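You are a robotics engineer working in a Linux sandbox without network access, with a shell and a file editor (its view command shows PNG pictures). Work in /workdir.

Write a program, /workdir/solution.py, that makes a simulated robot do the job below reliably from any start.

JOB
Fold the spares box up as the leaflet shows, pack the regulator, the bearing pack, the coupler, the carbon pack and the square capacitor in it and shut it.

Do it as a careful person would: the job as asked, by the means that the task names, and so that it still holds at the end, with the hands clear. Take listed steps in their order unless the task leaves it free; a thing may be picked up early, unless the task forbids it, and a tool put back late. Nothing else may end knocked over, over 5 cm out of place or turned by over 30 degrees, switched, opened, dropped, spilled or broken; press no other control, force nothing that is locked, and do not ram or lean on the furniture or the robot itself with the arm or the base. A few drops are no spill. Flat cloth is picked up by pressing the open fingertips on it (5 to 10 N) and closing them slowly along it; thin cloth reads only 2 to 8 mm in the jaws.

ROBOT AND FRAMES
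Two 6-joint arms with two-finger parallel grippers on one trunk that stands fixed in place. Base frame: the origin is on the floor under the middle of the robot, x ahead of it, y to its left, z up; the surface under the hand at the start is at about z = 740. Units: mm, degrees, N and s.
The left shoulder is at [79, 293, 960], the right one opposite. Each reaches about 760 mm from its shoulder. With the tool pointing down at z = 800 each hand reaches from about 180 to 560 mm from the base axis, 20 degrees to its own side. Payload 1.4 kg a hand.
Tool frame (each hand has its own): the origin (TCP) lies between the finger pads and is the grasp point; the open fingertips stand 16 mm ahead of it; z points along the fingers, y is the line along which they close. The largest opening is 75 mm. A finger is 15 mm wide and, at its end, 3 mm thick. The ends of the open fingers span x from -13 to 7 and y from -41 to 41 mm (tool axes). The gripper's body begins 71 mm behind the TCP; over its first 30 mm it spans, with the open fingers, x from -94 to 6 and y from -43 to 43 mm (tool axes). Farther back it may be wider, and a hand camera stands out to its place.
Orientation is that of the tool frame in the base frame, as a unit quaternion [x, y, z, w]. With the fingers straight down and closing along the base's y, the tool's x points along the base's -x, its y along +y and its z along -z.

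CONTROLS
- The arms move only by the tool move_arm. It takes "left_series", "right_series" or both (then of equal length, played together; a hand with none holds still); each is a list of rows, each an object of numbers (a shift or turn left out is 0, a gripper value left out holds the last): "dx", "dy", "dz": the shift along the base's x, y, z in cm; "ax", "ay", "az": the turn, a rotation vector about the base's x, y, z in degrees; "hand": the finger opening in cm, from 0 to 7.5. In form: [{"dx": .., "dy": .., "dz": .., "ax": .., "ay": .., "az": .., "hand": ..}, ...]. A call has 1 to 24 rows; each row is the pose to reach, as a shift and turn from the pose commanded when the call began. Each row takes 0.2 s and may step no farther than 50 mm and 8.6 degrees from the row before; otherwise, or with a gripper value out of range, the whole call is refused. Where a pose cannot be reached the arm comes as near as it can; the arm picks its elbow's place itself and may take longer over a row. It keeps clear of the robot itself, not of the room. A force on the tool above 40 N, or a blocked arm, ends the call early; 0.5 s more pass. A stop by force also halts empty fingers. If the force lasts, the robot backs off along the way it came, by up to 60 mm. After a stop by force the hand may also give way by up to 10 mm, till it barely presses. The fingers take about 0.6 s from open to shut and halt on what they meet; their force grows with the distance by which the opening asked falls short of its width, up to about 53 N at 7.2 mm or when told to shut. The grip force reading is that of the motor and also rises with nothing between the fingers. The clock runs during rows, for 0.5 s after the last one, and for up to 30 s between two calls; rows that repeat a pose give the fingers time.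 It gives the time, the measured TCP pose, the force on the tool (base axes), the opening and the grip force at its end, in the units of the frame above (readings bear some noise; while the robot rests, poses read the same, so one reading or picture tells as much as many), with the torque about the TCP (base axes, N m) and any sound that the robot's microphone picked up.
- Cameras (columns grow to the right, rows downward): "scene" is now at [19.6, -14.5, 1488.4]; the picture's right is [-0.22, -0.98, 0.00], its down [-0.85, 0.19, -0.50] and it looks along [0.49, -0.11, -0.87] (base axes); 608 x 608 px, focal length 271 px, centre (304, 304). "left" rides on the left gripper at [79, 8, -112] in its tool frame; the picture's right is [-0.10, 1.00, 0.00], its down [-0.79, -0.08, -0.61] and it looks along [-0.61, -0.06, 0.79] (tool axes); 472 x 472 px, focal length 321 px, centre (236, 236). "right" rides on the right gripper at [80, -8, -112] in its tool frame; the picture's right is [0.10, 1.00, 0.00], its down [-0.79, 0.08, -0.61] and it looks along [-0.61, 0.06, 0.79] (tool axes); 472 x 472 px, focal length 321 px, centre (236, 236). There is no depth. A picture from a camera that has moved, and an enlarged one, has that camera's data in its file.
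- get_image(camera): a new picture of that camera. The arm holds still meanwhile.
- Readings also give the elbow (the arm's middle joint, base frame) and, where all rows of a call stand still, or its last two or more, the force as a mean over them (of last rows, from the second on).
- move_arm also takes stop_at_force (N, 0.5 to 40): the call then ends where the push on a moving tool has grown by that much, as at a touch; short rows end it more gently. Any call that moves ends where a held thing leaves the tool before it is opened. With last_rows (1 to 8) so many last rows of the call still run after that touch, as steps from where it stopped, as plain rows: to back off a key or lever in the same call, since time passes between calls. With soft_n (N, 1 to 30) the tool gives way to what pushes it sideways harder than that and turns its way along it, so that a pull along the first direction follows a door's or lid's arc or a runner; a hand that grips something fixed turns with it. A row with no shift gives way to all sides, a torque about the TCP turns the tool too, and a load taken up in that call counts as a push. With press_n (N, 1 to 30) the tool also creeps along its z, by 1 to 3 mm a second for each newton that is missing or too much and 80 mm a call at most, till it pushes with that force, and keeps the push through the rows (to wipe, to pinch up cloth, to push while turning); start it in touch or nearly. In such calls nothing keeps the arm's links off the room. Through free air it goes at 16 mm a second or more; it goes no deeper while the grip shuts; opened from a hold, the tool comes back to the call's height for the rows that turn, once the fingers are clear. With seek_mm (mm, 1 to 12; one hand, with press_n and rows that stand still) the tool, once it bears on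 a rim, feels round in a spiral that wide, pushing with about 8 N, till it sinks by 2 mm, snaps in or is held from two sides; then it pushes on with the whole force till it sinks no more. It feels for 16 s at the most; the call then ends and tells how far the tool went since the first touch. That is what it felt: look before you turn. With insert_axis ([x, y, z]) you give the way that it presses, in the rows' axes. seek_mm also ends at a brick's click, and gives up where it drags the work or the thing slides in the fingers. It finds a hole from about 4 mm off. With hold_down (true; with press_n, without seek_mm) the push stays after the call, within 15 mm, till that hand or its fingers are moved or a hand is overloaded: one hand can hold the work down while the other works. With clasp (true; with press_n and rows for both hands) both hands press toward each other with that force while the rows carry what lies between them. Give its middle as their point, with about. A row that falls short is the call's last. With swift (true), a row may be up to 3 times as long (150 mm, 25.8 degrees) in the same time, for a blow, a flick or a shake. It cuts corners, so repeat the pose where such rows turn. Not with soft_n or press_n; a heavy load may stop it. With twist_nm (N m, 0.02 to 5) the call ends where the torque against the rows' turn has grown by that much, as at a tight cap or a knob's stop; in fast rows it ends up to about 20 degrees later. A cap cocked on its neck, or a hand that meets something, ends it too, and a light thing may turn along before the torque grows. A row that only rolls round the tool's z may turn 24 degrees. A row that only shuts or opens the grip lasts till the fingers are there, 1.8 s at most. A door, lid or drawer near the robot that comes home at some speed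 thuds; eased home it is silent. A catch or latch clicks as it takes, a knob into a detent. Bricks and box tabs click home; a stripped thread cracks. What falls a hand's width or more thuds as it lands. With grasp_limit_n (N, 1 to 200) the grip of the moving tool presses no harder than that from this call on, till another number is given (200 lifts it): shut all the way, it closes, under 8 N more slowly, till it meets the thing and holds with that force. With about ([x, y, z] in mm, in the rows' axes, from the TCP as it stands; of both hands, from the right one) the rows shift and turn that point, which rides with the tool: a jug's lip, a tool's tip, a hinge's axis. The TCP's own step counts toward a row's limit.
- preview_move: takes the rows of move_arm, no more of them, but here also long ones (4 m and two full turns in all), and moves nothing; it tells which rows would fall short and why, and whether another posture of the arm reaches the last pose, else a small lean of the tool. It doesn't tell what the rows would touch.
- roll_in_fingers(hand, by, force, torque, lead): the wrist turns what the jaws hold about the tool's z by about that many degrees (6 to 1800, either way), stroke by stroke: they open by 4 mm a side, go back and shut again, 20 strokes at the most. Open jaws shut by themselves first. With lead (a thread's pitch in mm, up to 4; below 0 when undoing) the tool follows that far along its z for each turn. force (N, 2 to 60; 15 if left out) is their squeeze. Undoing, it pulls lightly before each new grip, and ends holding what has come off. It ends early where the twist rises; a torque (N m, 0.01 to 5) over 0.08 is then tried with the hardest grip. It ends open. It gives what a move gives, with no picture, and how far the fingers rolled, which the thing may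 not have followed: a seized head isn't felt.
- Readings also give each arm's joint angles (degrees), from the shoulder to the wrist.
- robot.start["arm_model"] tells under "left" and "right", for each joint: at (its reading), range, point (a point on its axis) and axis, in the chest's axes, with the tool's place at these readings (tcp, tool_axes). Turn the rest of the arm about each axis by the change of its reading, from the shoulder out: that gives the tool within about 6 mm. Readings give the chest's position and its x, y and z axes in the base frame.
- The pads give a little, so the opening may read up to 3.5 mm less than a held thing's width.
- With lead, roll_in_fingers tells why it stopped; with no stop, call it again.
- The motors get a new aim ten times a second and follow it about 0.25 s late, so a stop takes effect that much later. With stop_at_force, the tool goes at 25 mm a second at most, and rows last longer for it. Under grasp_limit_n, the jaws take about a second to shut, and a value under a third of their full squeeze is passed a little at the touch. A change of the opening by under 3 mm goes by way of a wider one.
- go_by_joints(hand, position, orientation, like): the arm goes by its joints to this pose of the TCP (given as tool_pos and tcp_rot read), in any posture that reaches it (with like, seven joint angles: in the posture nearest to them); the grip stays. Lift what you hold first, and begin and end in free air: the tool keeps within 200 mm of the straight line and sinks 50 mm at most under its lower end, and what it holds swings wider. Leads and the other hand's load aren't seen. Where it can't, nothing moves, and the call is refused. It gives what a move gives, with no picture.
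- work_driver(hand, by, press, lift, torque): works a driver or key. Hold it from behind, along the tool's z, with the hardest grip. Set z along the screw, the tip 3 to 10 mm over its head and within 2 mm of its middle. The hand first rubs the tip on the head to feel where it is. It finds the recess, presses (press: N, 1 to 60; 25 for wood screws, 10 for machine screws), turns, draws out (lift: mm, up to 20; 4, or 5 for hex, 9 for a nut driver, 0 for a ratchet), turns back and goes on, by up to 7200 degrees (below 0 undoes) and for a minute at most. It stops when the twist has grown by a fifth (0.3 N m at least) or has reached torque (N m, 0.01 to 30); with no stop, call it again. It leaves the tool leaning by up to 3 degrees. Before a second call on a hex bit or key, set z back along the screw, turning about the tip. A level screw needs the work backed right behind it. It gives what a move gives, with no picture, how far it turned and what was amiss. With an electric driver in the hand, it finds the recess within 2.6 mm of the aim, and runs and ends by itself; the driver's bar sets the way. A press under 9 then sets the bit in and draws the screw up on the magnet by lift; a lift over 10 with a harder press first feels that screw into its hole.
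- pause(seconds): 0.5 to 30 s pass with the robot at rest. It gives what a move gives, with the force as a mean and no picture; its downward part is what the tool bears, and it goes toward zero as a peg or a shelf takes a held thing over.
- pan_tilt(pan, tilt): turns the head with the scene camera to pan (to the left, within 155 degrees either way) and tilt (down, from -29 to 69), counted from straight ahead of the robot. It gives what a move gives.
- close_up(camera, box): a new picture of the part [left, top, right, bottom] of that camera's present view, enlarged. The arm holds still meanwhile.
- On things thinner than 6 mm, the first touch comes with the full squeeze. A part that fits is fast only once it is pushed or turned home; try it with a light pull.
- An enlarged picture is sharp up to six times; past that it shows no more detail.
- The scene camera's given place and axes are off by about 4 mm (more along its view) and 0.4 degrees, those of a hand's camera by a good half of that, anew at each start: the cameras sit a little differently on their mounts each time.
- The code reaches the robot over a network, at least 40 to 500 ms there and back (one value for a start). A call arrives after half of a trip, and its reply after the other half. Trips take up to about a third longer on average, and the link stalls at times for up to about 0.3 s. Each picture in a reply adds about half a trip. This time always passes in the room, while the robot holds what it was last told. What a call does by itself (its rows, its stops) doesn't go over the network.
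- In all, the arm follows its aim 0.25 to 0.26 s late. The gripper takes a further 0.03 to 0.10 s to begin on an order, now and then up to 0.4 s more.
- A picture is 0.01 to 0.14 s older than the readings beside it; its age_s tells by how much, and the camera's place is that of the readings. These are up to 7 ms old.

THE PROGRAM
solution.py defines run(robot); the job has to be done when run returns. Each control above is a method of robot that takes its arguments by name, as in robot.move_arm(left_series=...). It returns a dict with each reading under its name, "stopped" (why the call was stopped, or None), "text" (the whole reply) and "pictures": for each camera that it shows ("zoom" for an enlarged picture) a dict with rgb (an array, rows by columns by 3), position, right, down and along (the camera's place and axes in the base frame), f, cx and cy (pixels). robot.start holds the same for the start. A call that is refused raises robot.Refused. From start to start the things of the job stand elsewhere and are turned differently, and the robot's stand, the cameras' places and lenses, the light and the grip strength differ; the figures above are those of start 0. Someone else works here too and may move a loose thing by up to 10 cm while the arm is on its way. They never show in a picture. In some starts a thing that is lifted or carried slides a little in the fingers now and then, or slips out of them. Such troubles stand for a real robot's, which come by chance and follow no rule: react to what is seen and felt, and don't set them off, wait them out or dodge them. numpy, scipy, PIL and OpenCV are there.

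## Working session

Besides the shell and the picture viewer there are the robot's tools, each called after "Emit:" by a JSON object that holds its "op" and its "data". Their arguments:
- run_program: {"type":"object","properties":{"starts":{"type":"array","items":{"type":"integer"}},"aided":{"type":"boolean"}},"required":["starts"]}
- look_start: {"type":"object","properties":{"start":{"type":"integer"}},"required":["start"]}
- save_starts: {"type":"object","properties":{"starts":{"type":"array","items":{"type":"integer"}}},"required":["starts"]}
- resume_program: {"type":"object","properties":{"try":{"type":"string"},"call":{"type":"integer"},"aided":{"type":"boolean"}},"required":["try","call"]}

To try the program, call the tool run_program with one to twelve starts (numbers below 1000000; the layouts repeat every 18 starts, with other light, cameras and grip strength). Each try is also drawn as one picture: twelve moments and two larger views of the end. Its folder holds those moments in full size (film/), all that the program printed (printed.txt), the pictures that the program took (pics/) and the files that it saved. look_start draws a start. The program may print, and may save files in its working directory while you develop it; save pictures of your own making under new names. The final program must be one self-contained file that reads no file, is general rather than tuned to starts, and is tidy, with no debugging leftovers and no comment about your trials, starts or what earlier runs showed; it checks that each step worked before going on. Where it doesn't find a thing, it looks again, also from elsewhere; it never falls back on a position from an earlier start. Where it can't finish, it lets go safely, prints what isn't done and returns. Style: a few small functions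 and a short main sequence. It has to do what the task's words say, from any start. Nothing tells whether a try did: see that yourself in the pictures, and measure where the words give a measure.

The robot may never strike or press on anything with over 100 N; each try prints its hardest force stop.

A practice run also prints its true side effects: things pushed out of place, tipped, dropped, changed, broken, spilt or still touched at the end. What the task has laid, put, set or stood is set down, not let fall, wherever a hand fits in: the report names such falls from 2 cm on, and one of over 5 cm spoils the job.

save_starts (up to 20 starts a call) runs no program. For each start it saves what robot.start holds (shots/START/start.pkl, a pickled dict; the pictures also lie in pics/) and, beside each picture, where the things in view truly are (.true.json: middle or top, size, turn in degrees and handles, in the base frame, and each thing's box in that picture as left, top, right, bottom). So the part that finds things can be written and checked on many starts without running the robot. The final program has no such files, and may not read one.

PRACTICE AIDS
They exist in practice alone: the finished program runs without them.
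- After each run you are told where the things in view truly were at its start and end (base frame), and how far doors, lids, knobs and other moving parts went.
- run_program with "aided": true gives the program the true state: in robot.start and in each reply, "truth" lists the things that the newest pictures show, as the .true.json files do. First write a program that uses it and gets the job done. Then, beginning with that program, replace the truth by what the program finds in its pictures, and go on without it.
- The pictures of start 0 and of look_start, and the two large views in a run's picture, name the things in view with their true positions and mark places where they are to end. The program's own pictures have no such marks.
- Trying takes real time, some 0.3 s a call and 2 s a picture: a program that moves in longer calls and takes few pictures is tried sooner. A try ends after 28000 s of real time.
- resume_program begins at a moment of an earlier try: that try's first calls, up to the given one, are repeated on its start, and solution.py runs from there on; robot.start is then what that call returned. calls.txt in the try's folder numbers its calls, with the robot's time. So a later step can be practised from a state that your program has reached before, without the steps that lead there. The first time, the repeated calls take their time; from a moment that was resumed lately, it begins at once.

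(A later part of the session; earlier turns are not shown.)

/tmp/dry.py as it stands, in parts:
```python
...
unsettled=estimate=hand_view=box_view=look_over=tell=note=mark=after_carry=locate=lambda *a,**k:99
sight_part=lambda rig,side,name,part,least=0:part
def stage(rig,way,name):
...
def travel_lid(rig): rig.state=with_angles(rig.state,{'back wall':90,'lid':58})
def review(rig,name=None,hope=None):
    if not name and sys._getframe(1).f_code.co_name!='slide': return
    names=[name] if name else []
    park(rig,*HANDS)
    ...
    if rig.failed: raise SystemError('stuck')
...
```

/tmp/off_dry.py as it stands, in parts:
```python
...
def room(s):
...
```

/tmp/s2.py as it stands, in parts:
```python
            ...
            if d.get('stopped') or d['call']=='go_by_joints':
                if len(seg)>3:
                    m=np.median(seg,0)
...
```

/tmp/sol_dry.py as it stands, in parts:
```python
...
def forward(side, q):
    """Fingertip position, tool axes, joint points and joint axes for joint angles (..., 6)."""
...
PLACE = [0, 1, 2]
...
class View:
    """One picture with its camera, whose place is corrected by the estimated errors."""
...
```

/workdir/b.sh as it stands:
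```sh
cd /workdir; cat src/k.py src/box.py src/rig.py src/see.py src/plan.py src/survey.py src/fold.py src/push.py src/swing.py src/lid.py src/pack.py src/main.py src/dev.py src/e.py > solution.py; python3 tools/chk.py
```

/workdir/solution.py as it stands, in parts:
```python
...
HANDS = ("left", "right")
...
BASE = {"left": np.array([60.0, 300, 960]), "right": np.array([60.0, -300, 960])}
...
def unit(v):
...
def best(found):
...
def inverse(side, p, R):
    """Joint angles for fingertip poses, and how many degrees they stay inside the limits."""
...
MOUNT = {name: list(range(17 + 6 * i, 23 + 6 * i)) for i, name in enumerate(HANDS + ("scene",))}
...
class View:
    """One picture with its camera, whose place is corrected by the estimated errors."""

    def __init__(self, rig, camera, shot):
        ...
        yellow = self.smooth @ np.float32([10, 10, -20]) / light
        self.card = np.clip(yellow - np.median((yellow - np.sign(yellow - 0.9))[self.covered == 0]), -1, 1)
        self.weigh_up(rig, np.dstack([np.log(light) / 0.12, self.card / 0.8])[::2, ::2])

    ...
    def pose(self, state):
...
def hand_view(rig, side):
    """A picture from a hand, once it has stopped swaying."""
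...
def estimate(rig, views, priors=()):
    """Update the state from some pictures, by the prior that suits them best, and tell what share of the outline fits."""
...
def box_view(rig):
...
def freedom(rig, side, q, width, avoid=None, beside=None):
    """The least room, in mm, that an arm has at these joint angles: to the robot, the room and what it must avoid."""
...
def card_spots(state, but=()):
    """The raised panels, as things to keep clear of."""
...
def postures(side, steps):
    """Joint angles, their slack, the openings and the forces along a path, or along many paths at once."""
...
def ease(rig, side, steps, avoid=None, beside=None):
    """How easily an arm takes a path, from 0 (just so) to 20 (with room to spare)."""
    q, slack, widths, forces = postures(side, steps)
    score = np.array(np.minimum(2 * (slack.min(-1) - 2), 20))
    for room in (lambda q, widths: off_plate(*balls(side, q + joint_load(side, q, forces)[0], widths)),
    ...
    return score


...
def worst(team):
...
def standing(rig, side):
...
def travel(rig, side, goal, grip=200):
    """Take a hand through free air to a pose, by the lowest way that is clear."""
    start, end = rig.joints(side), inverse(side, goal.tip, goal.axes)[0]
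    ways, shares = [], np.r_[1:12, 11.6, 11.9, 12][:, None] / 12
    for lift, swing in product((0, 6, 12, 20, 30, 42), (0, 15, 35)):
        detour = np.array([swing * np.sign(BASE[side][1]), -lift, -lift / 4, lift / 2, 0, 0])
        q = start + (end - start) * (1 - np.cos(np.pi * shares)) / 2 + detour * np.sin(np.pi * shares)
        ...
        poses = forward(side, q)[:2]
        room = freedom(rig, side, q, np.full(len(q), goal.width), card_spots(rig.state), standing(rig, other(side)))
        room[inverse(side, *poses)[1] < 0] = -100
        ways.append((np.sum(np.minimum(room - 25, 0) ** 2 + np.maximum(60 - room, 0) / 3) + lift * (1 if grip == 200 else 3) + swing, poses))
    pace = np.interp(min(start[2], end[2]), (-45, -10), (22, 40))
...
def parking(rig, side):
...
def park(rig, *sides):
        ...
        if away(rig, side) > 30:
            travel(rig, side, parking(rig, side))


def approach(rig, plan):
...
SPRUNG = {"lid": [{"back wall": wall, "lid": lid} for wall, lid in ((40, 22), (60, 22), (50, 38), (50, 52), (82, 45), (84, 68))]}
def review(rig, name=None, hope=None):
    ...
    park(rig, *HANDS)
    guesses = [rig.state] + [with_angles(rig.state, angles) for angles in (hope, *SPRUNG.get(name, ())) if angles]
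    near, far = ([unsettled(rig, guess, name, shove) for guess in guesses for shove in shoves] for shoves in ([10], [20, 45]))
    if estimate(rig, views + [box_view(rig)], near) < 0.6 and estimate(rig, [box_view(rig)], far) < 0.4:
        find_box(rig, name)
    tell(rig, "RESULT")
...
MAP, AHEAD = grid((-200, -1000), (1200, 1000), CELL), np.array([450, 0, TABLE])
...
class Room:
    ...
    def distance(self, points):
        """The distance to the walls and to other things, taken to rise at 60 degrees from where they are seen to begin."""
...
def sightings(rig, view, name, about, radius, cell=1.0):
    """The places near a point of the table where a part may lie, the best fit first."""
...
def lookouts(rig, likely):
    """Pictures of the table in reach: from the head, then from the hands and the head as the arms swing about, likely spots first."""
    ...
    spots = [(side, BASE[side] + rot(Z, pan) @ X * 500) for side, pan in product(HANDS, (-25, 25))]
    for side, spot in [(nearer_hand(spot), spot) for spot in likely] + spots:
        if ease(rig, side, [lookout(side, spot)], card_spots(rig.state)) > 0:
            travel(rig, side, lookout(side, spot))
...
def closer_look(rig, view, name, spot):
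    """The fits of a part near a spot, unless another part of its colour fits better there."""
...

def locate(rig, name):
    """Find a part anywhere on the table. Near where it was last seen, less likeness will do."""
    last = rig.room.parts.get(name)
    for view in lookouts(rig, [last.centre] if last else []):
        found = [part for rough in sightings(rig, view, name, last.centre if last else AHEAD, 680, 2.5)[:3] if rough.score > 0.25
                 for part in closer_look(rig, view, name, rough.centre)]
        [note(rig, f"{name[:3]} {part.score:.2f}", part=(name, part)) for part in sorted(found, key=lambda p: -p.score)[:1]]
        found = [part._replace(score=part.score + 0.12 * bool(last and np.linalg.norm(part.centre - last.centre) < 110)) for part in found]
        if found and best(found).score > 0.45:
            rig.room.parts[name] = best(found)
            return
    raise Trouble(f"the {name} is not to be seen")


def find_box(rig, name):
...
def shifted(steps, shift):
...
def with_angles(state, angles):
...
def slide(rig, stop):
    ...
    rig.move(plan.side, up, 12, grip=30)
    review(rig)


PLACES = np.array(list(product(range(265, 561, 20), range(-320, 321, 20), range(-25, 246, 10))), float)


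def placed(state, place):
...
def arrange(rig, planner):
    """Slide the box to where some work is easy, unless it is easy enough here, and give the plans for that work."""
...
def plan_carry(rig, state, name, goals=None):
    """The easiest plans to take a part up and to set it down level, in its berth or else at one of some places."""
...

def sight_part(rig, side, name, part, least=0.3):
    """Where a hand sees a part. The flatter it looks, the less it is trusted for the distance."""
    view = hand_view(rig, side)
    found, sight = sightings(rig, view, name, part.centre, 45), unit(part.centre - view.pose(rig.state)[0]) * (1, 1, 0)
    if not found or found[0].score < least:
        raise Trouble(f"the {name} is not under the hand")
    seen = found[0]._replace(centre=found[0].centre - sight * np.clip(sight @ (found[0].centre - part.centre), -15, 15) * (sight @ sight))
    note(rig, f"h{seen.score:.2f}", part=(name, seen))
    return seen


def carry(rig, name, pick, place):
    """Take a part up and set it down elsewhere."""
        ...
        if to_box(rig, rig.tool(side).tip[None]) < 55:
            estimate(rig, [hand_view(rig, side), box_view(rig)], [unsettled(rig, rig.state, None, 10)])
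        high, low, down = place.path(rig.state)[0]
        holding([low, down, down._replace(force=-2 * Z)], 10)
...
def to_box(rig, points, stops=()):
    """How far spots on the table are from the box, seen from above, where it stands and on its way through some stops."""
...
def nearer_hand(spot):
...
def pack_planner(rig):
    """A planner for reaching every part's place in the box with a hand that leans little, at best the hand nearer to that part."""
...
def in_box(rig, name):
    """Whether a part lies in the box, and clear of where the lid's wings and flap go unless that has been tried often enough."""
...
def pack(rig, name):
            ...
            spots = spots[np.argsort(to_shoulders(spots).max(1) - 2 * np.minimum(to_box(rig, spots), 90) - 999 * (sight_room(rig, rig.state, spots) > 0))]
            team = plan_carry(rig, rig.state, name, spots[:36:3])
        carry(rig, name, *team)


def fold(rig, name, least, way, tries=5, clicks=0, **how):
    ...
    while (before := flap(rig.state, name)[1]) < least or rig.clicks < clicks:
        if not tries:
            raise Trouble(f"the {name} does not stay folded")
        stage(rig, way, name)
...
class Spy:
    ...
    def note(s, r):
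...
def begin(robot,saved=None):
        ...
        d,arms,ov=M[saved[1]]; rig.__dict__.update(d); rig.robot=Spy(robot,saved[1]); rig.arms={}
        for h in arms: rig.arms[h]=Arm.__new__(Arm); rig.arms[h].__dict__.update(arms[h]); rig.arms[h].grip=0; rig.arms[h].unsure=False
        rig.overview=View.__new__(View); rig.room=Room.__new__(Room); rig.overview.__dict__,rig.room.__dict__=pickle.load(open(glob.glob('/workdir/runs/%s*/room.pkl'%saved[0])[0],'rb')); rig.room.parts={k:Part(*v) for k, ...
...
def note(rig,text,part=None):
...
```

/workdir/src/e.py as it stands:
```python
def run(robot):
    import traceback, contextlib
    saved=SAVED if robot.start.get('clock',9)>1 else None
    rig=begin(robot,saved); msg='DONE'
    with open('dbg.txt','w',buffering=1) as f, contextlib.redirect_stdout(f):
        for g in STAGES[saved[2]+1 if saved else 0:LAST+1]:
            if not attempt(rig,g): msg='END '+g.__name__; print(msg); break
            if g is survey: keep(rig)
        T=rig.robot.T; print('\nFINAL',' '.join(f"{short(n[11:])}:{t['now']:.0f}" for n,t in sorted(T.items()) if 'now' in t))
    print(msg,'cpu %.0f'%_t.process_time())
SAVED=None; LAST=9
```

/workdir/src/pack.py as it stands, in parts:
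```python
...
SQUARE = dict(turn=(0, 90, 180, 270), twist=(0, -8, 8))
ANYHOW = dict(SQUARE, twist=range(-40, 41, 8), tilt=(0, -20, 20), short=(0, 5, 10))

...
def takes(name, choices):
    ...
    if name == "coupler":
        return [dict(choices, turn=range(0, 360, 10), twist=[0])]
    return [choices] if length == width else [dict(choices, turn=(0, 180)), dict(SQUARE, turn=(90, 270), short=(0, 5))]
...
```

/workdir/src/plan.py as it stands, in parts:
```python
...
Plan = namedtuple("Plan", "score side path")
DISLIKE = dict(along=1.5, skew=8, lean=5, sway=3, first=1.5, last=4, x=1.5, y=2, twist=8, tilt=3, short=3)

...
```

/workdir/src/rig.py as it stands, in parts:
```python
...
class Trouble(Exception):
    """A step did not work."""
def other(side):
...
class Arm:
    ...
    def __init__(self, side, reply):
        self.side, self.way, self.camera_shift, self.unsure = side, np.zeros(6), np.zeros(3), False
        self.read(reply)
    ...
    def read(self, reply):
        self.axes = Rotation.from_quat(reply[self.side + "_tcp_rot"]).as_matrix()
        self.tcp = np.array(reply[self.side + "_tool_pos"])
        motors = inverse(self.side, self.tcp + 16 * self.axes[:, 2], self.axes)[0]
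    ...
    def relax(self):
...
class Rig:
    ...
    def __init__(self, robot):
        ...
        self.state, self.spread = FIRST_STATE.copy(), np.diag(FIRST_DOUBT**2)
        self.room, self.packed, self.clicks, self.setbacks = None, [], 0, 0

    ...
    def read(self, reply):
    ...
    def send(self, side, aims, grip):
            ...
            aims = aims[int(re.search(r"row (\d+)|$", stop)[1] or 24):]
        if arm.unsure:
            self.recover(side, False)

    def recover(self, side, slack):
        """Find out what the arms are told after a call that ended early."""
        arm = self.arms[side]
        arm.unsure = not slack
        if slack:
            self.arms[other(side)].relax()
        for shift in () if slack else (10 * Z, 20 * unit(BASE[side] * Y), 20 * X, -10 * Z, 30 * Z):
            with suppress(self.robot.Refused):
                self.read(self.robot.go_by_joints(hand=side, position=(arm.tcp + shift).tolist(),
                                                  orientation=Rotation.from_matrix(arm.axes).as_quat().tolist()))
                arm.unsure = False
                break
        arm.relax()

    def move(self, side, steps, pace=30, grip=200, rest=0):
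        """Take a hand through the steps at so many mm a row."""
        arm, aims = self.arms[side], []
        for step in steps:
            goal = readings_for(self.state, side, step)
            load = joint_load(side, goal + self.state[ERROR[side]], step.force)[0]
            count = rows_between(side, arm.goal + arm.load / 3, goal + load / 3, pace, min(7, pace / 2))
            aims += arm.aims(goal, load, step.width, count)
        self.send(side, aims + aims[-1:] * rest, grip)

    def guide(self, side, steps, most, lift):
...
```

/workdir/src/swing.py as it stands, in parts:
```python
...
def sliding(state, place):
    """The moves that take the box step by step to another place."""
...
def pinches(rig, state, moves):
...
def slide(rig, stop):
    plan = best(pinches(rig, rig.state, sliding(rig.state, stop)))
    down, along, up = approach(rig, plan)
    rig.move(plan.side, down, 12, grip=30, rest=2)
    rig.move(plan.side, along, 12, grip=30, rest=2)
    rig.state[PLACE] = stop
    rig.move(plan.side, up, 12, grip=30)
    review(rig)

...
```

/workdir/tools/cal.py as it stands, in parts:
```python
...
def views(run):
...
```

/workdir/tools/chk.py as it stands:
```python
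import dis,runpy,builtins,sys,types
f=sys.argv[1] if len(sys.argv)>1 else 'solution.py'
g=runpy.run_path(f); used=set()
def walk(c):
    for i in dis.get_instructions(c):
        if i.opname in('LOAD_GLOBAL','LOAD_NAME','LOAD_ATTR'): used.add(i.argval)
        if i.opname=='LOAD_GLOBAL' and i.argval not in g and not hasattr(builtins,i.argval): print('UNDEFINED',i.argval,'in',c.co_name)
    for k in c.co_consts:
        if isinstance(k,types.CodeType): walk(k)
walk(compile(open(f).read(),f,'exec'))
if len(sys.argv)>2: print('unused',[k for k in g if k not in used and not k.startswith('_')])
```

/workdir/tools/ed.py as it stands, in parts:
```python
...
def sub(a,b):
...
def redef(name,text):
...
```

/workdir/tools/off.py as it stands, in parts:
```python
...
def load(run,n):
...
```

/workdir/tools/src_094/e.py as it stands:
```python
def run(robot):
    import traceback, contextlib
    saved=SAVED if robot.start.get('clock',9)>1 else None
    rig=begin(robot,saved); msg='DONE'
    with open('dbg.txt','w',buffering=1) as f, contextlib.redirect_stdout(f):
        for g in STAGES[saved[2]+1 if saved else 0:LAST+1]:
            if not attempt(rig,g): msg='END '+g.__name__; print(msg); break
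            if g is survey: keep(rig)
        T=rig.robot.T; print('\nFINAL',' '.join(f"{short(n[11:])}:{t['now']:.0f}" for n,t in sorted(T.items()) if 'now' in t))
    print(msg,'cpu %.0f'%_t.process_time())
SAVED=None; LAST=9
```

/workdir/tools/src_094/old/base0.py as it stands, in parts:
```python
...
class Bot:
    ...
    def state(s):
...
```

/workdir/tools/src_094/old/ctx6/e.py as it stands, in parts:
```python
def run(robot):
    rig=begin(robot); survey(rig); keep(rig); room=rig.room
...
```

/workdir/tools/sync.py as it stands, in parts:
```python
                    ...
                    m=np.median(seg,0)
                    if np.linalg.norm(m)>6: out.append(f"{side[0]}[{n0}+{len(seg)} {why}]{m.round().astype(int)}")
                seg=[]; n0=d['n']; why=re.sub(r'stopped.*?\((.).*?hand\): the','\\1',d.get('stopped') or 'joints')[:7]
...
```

```bash
cd /workdir && cp -r src tools/src_098 && cat tools/ed.py && python3 - <<'E'
exec(open('tools/ed.py').read())
# colour cast
sub('''        self.card = np.clip(yellow - np.median((yellow - np.sign(yellow - 0.9))[self.covered == 0]), -1, 1)
''','''        if camera not in rig.casts:
            rig.casts[camera] = np.median(yellow[self.covered > 0])
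        yellow -= rig.casts[camera]
        self.card = np.clip(yellow - np.median((yellow - np.sign(yellow - 1))[self.covered == 0]), -1, 1)
''')
sub('''"""One picture with its camera, whose place is corrected by the estimated errors."""''','''"""One picture with its camera, whose place is corrected by the estimated errors and whose colours by the robot's own grey."""''')
sub('self.room, self.packed, self.clicks, self.setbacks = None, [], 0, 0','self.room, self.casts, self.packed, self.clicks, self.setbacks = None, {}, [], 0, 0')
# anchoring
sub('self.side, self.way, self.camera_shift, self.unsure = side, np.zeros(6), np.zeros(3), False','self.side, self.way, self.camera_shift = side, np.zeros(6), np.zeros(3)')
sub('''        self.tcp = np.array(reply[self.side + "_tool_pos"])''','''        self.tcp, self.posture = np.array(reply[self.side + "_tool_pos"]), reply[self.side + "_joint angles"]''')
sub('''        if arm.unsure:
            self.recover(side, False)
''','')
s=open('src/rig.py').read(); a=s.index('    def recover('); b=s.index('    def move(')
s=s[:a]+'''    def recover(self, side, slack):
        """Find out what the arms are told after a call that ended early."""
        for each in HANDS if slack else [side]:
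            self.arms[each].relax()
        if not slack:
            any(self.anchor(side, shift) for shift in (-20 * X, 10 * Z, 20 * unit(BASE[side] * Y), 20 * X, 30 * Z))

    def anchor(self, side, shift=0):
        """Give an arm its aim outright, as rows only count from the last one, and tell whether it was taken."""
        arm = self.arms[side]
        tcp, axes = arm.aim[0] + shift, arm.aim[1]
        try:
            reply = self.robot.go_by_joints(hand=side, position=tcp.tolist(), like=list(arm.posture),
                                            orientation=Rotation.from_matrix(axes).as_quat().tolist())
        except self.robot.Refused:
            note(self, "REFUSED")
            return False
        self.read(reply)
        arm.aim, arm.told = (tcp, axes), inverse(side, tcp + 16 * axes[:, 2], axes)[0]
        if reply["stopped"]:
            arm.relax()
        return True

'''+s[b:]; open('src/rig.py','w').write(s)
sub('''            travel(rig, side, parking(rig, side))
''','''            travel(rig, side, parking(rig, side))
            rig.anchor(side)
''')
# carrying
sub('''        room = freedom(rig, side, q, np.full(len(q), goal.width), card_spots(rig.state), standing(rig, other(side)))
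''','''        room = freedom(rig, side, q, np.full(len(q), width), card_spots(rig.state), standing(rig, other(side)))
''')
sub('''    ways, shares = [], np.r_[1:12, 11.6, 11.9, 12][:, None] / 12
''','''    ways, shares = [], np.r_[1:12, 11.6, 11.9, 12][:, None] / 12
    width, margin = (goal.width, 25) if grip == 200 else (rig.arms[side].opening, 40)
''')
sub('np.minimum(room - 25, 0) ** 2 + np.maximum(60 - room, 0) / 3) + lift * (1 if grip == 200 else 3) + swing','np.minimum(room - margin, 0) ** 2 + np.maximum(60 - room, 0) / 3) + lift + swing')
# reach with the shoulder's shift
sub('''    q, slack, widths, forces = postures(side, steps)
    score =''','''    q, _, widths, forces = postures(side, steps)
    slack = postures(side, shifted(steps, -rig.state[MOUNT[side][:3]]))[1]
    score =''')
# placing
sub('''            estimate(rig, [hand_view(rig, side), box_view(rig)], [unsettled(rig, rig.state, None, 10)])
''','''            follow_box(rig, [hand_view(rig, side)], [rig.state], None)
''')
sub('''    guesses = [rig.state] + [with_angles(rig.state, angles) for angles in (hope, *SPRUNG.get(name, ())) if angles]
    near, far = ([unsettled(rig, guess, name, shove) for guess in guesses for shove in shoves] for shoves in ([10], [20, 45]))
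    if estimate(rig, views + [box_view(rig)], near) < 0.6 and estimate(rig, [box_view(rig)], far) < 0.4:
''','''    guesses = [rig.state] + [with_angles(rig.state, angles) for angles in (hope, *SPRUNG.get(name, ())) if angles]
    if not follow_box(rig, views, guesses, name):
''')
sub('''def review(rig''','''def follow_box(rig, views, guesses, name):
    """Look for the box where it was, then farther around, and tell whether it is there."""
    near, far = ([unsettled(rig, guess, name, shove) for guess in guesses for shove in shoves] for shoves in ([10], [20, 45]))
    return estimate(rig, views + [box_view(rig)], near) > 0.6 or estimate(rig, [box_view(rig)], far) > 0.4


def review(rig''')
sub('''            team = plan_carry(rig, rig.state, name, spots[:36:3])
        carry(rig, name, *team)
''','''            team = plan_carry(rig, rig.state, name, spots[:36:3])
        carry(rig, name, *team)
        review(rig)
''')
sub('''    review(rig)
    if not in_box(rig, name):
        team = plan_carry(rig, rig.state, name)
''','''    review(rig)
    if not in_box(rig, name):
        if rig.setbacks == 2 and worst(plan_carry(rig, rig.state, name)) < -5 and to_box(rig, rig.room.parts[name].centre[None]) > 55:
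            arrange(rig, pack_planner(rig))
        team = plan_carry(rig, rig.state, name)
''')
redef('sight_part','''def sight_part(rig, side, name, part, least=0.3):
    """Where a hand sees a part. The flatter it looks and the poorer the fit, the less it is trusted for the distance."""
    view = hand_view(rig, side)
    found, sight = sightings(rig, view, name, part.centre, 45), unit(part.centre - view.pose(rig.state)[0])
    if not found or found[0].score < least:
        raise Trouble(f"the {name} is not under the hand")
    seen, level = found[0], unit(sight * (1, 1, 0))
    distrust = max((sight @ level) ** 4, np.interp(seen.score, (0.55, 0.7), (0.6, 0)))
    seen = seen._replace(centre=seen.centre - distrust * level * np.clip(level @ (seen.centre - part.centre), -25, 25))
    note(rig, f"h{seen.score:.2f}", part=(name, seen))
    return seen
''')
# search
sub('''    for side, spot in [(nearer_hand(spot), spot) for spot in likely] + spots:
''','''    for side, spot in [(nearer_hand(spot), spot) for spot in likely] + spots + list(product(HANDS, [AHEAD])):
''')
redef('locate','''def locate(rig, name):
    """Find a part anywhere on the table. Near where it was last seen, or when no view shows a better one, less likeness will do."""
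    last, found = rig.room.parts.get(name), []
    for view in lookouts(rig, [last.centre] if last else []):
        fits = [part for rough in sightings(rig, view, name, last.centre if last else AHEAD, 680, 2.5)[:3] if rough.score > 0.25
                for part in closer_look(rig, view, name, rough.centre) if part.score > 0.33]
        [note(rig, f"{name[:3]} {part.score:.2f}", part=(name, part)) for part in sorted(fits, key=lambda p: -p.score)[:1]]
        found += [part._replace(score=part.score + 0.12 * bool(last and np.linalg.norm(part.centre - last.centre) < 110)) for part in fits]
        if found and best(found).score > 0.45:
            break
    if not found:
        raise Trouble(f"the {name} is not to be seen")
    rig.room.parts[name] = best(found)
''')
sub('''        if not tries:
            raise Trouble(f"the {name} does not stay folded")''','''        if not tries or setbacks > 4:
            raise Trouble(f"the {name} does not stay folded")''')
sub("rig.arms[h].grip=0; rig.arms[h].unsure=False","rig.arms[h].grip=0; rig.arms[h].posture=robot.start.get(h+'_joint angles')\n        rig.__dict__.setdefault('casts',dict(scene=0,left=0,right=0))")
E
sh b.sh; python3 tools/chk.py solution.py; cat tools/dry.py | cut -c1-260
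```

```text
import glob
def sub(a,b):
    fs=[f for f in glob.glob('/workdir/src/*.py') if a in open(f).read()]
    if len(fs)!=1 or open(fs[0]).read().count(a)!=1: print('EDIT FAILED',fs,a[:80]); return
    s=open(fs[0]).read(); open(fs[0],'w').write(s.replace(a,b))
def redef(name,text):
    "replace a top-level def/class (up to the next top-level statement)"
    import re
    pat=re.compile(r'^(?:@\w+\n)?(?:def|class) %s\b.*?\n(?=\n\n\S|\Z)'%name,re.S|re.M)
    fs=[f for f in glob.glob('/workdir/src/*.py') if pat.search(open(f).read())]
    if len(fs)!=1: print('REDEF FAILED',name,fs); return
    s=open(fs[0]).read(); open(fs[0],'w').write(pat.sub(lambda m:text.lstrip('\n'),s,1))
# kinematic dry run: dry.py layout...
exec(open('/workdir/tools/off.py').read())
import traceback
class Fake:
    n=0; fresh={}
    def pause(s,**k): pass
def send(s,side,aims,grip):
    a=s.arms[side]; q=np.array([q for q,w in aims]); s.rows+=len(aims)+3
    a.q=a.expected=a.told=a.goal; a.opening=max(a.width,30 if grip==25 and len(s.room.parts)<5 else 0); a.grip=10
Rig.send=send
def mv(s,side,steps,*a,**k):
    q,sl,w,_=postures(side,steps); f=freedom(s,side,q,w,None,standing(s,other(side))).min()
    if f<-6 or sl.min()<0: print(f'!!{sys._getframe(1).f_code.co_name} {side[0]} free{f:.0f} slack{sl.min():.0f}',end=' ')
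    _move(s,side,steps,*a,**k)
Rig.move=mv
unsettled=estimate=hand_view=box_view=look_over=tell=note=mark=after_carry=locate=lambda *a,**k:99
sight_part=lambda rig,side,name,part,least=0:part
def stage(rig,way,name):
    way=getattr(way,'func',way)
    if way.__name__!='clear_away': rig.way=way.__name__
    rig.tag=f'{way.__name__[:5]}:{short(name)}'
def show(*ps):
  if worst(ps)<3 or 'tilt' in getattr(ps[0].path,'keywords',()): rig.slid=0; print(rig.tag,''.join(f"{p.side[0]}{p.score:.0f}" for p in ps if p.side)+(f"@{ps[0].path.keywords['lean']}{[int(ps[0].path.keywords.get(k,0)) for k in ('twist','tilt','short')] if 'ti
def withdraw(rig): rig.failed=1
def travel_lid(rig): rig.state=with_angles(rig.state,{'back wall':90,'lid':58})
def review(rig,name=None,hope=None):
    if not name and sys._getframe(1).f_code.co_name!='slide': return
    names=[name] if name else []
    park(rig,*HANDS)
    if not names: rig.slid=1; print(f'>{rig.state[2]:.0f}',end=''); return
    if rig.failed: raise SystemError('stuck')
    rig.clicks+=2*(rig.way=='roll_wall'); n=names[0]; rig.way={'raise_side':'peel' if rig.state[ANGLE[n]]<5 else 'squeeze'}.get(rig.way,rig.way); a=rig.state[ANGLE[n]]
    rig.state=with_angles(rig.state,dict(peel={n:13},push_ear={n:88},bow={n:20},raise_wall={n:40},roll_wall={'front wall':90,'wall top':85,'inner wall':95},grab={n:43},shut={n:92,'back wall':90},snap={n:69,'front wall':15},squeeze= {n:70} if n=='lid flap' else
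for s in map(int,sys.argv[1:]):
    rig=room(s); rig.robot=Fake(); rig.rows=rig.failed=rig.slid=0; rig.way=''; t=time.time(); print('##',s,end=' '); park(rig,*HANDS)
    try:
        for f in STAGES[2:]: rig.tag=rig.way=f.__name__; f(rig)
    except Exception as e: print('END',repr(e),[(f.name,f.lineno) for f in traceback.extract_tb(e.__traceback__)][-2:])
    print(f'cpu {time.time()-t:.0f} sim {rig.rows/5:.0f}',flush=True)
```

```bash
cd /workdir && python3 - <<'E'
exec(open('tools/ed.py').read())
sub('''    plan = best(pinches(rig, rig.state, sliding(rig.state, stop)))
''','''    *_, (R, t) = moves = sliding(rig.state, stop)
    plan = best(pinches(rig, rig.state, moves))
''')
sub('''    rig.state[PLACE] = stop
''','''    rig.state[PLACE] = stop
    rig.room.parts.update({name: part._replace(centre=R @ part.centre + t) for name, part in rig.room.parts.items() if name in rig.packed})
''')
E
sed -i 's/^Rig.send=send/Rig.send=send; Rig.anchor=Rig.read=lambda *a:1/; s/^unsettled=estimate=/unsettled=follow_box=estimate=/' tools/dry.py; sh b.sh; cat > /tmp/c2.py <<'E'
exec(open('/workdir/tools/off.py').read())
res=[]
for r in sorted(glob.glob('/workdir/runs/09[348]_start*')):
    if not os.path.exists(r+'/room.pkl'): continue
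    f=open(r+'/views.pkl','rb'); V=[]
    while len(V)<45:
        v=pickle.load(f); v['pic']['rgb']=cv2.imdecode(v['pic']['rgb'],1); V.append(v)
    rig=load(os.path.basename(r),2); rig.casts={}
    for c in('scene','left','right'):
        vs=[v for v in V if v['camera']==c]; v=vs[0]
        for h,(q,o) in v['arms'].items(): a=rig.arms[h]; a.q=q; a.opening=o; tip,a.axes=forward(h,q)[:2]; a.tcp=tip-16*a.axes[:,2]
        View(rig,c,v['pic'])
        ys=[]
        for v in vs[2:]:
            s=cv2.GaussianBlur(v['pic']['rgb'].astype(np.float32),(0,0),.8); y=s@np.float32([10,10,-20])/(s.sum(2)+20); ys.append((y if c=='scene' else y[:170])[::4,::4].ravel())
        y=np.concatenate(ys)-rig.casts[c]; res.append((c=='scene',np.median(y[y<1]),np.median(y[y>1]),int(r.split('start')[1])))
A=np.array(res)
for k in(0,1): B=A[A[:,0]==k]; print(k,len(B),np.round(np.quantile(B[:,1:3],[0,.05,.5,.95,1],axis=0).T,2).tolist())
print(np.round(A[A[:,3]==56],2).tolist())
E
OMP_NUM_THREADS=1 python3 /tmp/c2.py & OMP_NUM_THREADS=1 timeout 200 python3 tools/dry.py 9 | cut -c1-600; wait
```

```text
0 70 [[-0.5, -0.4, -0.23, -0.01, 0.05], [1.46, 1.57, 1.82, 2.07, 2.18]]
1 35 [[-0.16, -0.14, 0.02, 0.21, 0.3], [1.82, 1.88, 2.09, 2.26, 2.31]]
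[[1.0, 0.08, 2.09, 56.0], [0.0, -0.05, 1.88, 56.0], [0.0, -0.19, 1.77, 56.0]]
## 9 clear:c l13l20@22[0, 20, 10] clear:bp l15l20@30[-8, 20, 0] >135clear:bp r12r20@30[-24, 20, 0] clear:c l20l13@22 >75>65>35>15>35>55>95>105>115>125>135pack:r r12r7@43[40, 0, 0] pack:cp l0l20@55[16, -20, 10] >165cpu 103 sim 1488
```

```bash
cd /workdir && python3 - <<'E'
exec(open('tools/ed.py').read())
sub('np.sign(yellow - 1)','np.sign(yellow - 0.9)')
sub('tilt=(0, -20, 20), short=(0, 5, 10))','tilt=(0, -20, 20), short=(0, 5, 10, 18))')
sub('tilt=3, short=3)','tilt=3, short=6)')
sub('return [dict(choices, turn=range(0, 360, 10), twist=[0])]','return [dict(choices, turn=range(0, 360, 10), twist=[0], short=choices.get("short", [0])[:3])]')
E
sed -i '/^SAVED/,$d' src/e.py; echo "SAVED=None; LAST=2" >> src/e.py; sh b.sh
```

```text
(no output)
```

Emit:
{"op": "run_program", "data": {"starts": [66], "aided": true}}

```text
start 66: the program ran to its end; ended at 154 s after 84 calls; force stops 0; side effects: none; picture: runs/099_start66/film.png
truly, at the start (base frame, mm): spares box middle [421.0, -156.0, 741.0], turned 153.0 degrees; regulator middle [669.0, -109.0, 756.0], turned -48.0 degrees; spares box inside top [420.0, -157.0, 743.0], turned 153.0 degrees; bearing pack middle [592.0, 174.0, 749.0], turned 11.0 degrees; coupler middle [712.0, -67.0, 750.0], turned 134.0 degrees; carbon pack middle [556.0, 54.0, 750.0], turned 9.0 degrees; square capacitor middle [629.0, 18.0, 757.0], turned -178.0 degrees; spares box right front ear middle [367.0, -8.0, 741.0], turned to -0.0 degrees (shut 90.0, open 0.0); spares box right back ear middle [270.0, -197.0, 741.0], turned to 0.0 degrees (shut 90.0, open 0.0); spares box right side middle [318.0, -103.0, 741.0], turned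 to 0.0 degrees (shut 90.0, open 0.0); spares box back wall middle [373.0, -250.0, 741.0], turned to -0.0 degrees (shut 90.0, open 0.0); spares box right lid wing middle [232.0, -294.0, 741.0], turned to 0.0 degrees (shut 90.0, open 0.0); spares box inner wall middle [494.0, -13.0, 741.0], turned to 0.0 degrees (shut 90.0, open 0.0); spares box wall top middle [482.0, -37.0, 741.0], turned to -0.0 degrees (shut 90.0, open 0.0); spares box front wall middle [469.0, -62.0, 741.0], turned to -0.0 degrees (shut 90.0, open 0.0); spares box lid middle [327.0, -339.0, 741.0], turned to 0.0 degrees (shut 90.0, open 0.0)
truly, at the end (base frame, mm): spares box middle [421.0, -156.0, 741.0], turned 153.0 degrees; regulator middle [669.0, -109.0, 756.0], turned -48.0 degrees; spares box inside top [420.0, -157.0, 743.0], turned 153.0 degrees; bearing pack middle [592.0, 174.0, 749.0], turned 11.0 degrees; coupler middle [712.0, -67.0, 750.0], turned 134.0 degrees; carbon pack middle [536.0, 97.0, 750.0], turned -44.0 degrees; square capacitor middle [629.0, 18.0, 757.0], turned -178.0 degrees; yellow pole coil middle [207.0, -580.0, 755.0], turned -140.0 degrees; spares box lid flap middle [283.0, -425.0, 741.0], turned to 0.0 degrees (shut 90.0, open 0.0); spares box right lid wing middle [232.0, -294.0, 741.0], turned to 0.0 degrees (shut 90.0, open 0.0); blue pole coil middle [152.0, -635.0, 755.0], turned -129.0 degrees; spares box lid middle [327.0, -339.0, 741.0], turned to 0.0 degrees (shut 90.0, open 0.0); red pole coil middle [270.0, -643.0, 755.0], turned -144.0 degrees; spares box left lid wing middle [419.0, -390.0, 741.0], turned to 0.0 degrees (shut 90.0, open 0.0); red pole coil middle [214.0, -698.0, 755.0], turned -127.0 degrees
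truly, parts that move: spares box right front ear turns from 90 (shut) to 0 (open) degrees: -0 at the start, -0 to -0 on the way, -0 at the end; spares box right back ear turns from 90 (shut) to 0 (open) degrees: 0 at the start, 0 to 0 on the way, 0 at the end; spares box right side turns from 90 (shut) to 0 (open) degrees: 0 at the start, 0 to 0 on the way, 0 at the end; spares box back wall turns from 90 (shut) to 0 (open) degrees: -0 at the start, -0 to -0 on the way, -0 at the end; spares box right lid wing turns from 90 (shut) to 0 (open) degrees: 0 at the start, 0 to 0 on the way, 0 at the end; spares box inner wall turns from 90 (shut) to 0 (open) degrees: 0 at the start, 0 to 0 on the way, 0 at the end; spares box wall top turns from 90 (shut) to 0 (open) degrees: -0 at the start, -0 to -0 on the way, -0 at the end; spares box front wall turns from 90 (shut) to 0 (open) degrees: -0 at the start, -0 to -0 on the way, -0 at the end
DONE cpu 22
```

```bash
cd /workdir; cut -c1-700 runs/099_start66/dbg.txt; grep -B1 go_by runs/099_start66/calls.txt | tr '\n' ' ' | cut -c1-300; sed 's/np.linalg.norm(m)>6/True/; s/len(seg)>3/len(seg)>2/' tools/sync.py > /tmp/s2.py; python3 /tmp/s2.py 099 | sed 's/  */ /g'
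```

```text
squ 0.43 [-4  4 -2]; squ 0.34 [  23 -110   42]; squ 0.43 [-4  4 -2]; car 0.63 [-5  6 -1]; cou 0.61 [-10   8 -44]; bea 0.78 [-6  4  1]; reg 0.75 [-6  7  2]; [ 0.1  0.6  0.3 -1.  -1.2  0.8] [-3.6  0.4 -1.   0.  -0.9  0. ] [-1.1  2.4  0.4] ; [ 0.2  0.5  0.3 -1.4 -0.9 -1.6] [-0.5  0.3 -0.3 -0.  -0.9  0. ] [0.3 0.9 3.8] ; 
== [67] clear_away regulator 
== [67] clear_away carbon pack   plan l18 le=22 tu=0 tw=-8 ti=0 sh=0 | l20 le=22 ti=0 tu=165 go=3
h0.49 [-2  8 -1]; h0.49 [-2  8 -1]; w27 ; w27 ; w27 ; h0.57 [3 4 0]; 
== [84] clear_away square capacitor 
== [84] clear_away coupler 
== [84] clear_away bearing pack 
== [84] clear_away regulator 
== [84] clear_away carbon pack 
== [84] clear_away square capacitor 
== [84] clear_away coupler 
== [84] clear_away bearing pack 
FINAL bw:-0 fw:-0 iw:0 lbe:0 lfe:-0 llw:0 ls:0 l:0 lf:0 rbe:0 rfe:-0 rlw:0 rs:0 wt:-0
13 24.0 s move_arm 14 24.9 s go_by_joints -- 22 41.0 s move_arm 23 41.9 s go_by_joints -- 51 84.0 s move_arm 52 84.8 s go_by_joints -- 66 114.7 s move_arm 67 115.6 s go_by_joints -- 83 153.3 s move_arm 84 154.2 s go_by_joints 
099/66 l[0+3 start][-1 1 1] l[23+5 joints][-1 1 1] l[67+7 joints][ 0 1 -1] r[52+5 joints][-1 0 1]
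```

```bash
cd /workdir && sed -i '/^SAVED/,$d' src/e.py; echo "SAVED=None; LAST=9" >> src/e.py; sh b.sh; cp solution.py tools/dev_100.py; cp -r src tools/src_100; python3 tools/chk.py solution.py
```

```text
(no output)
```

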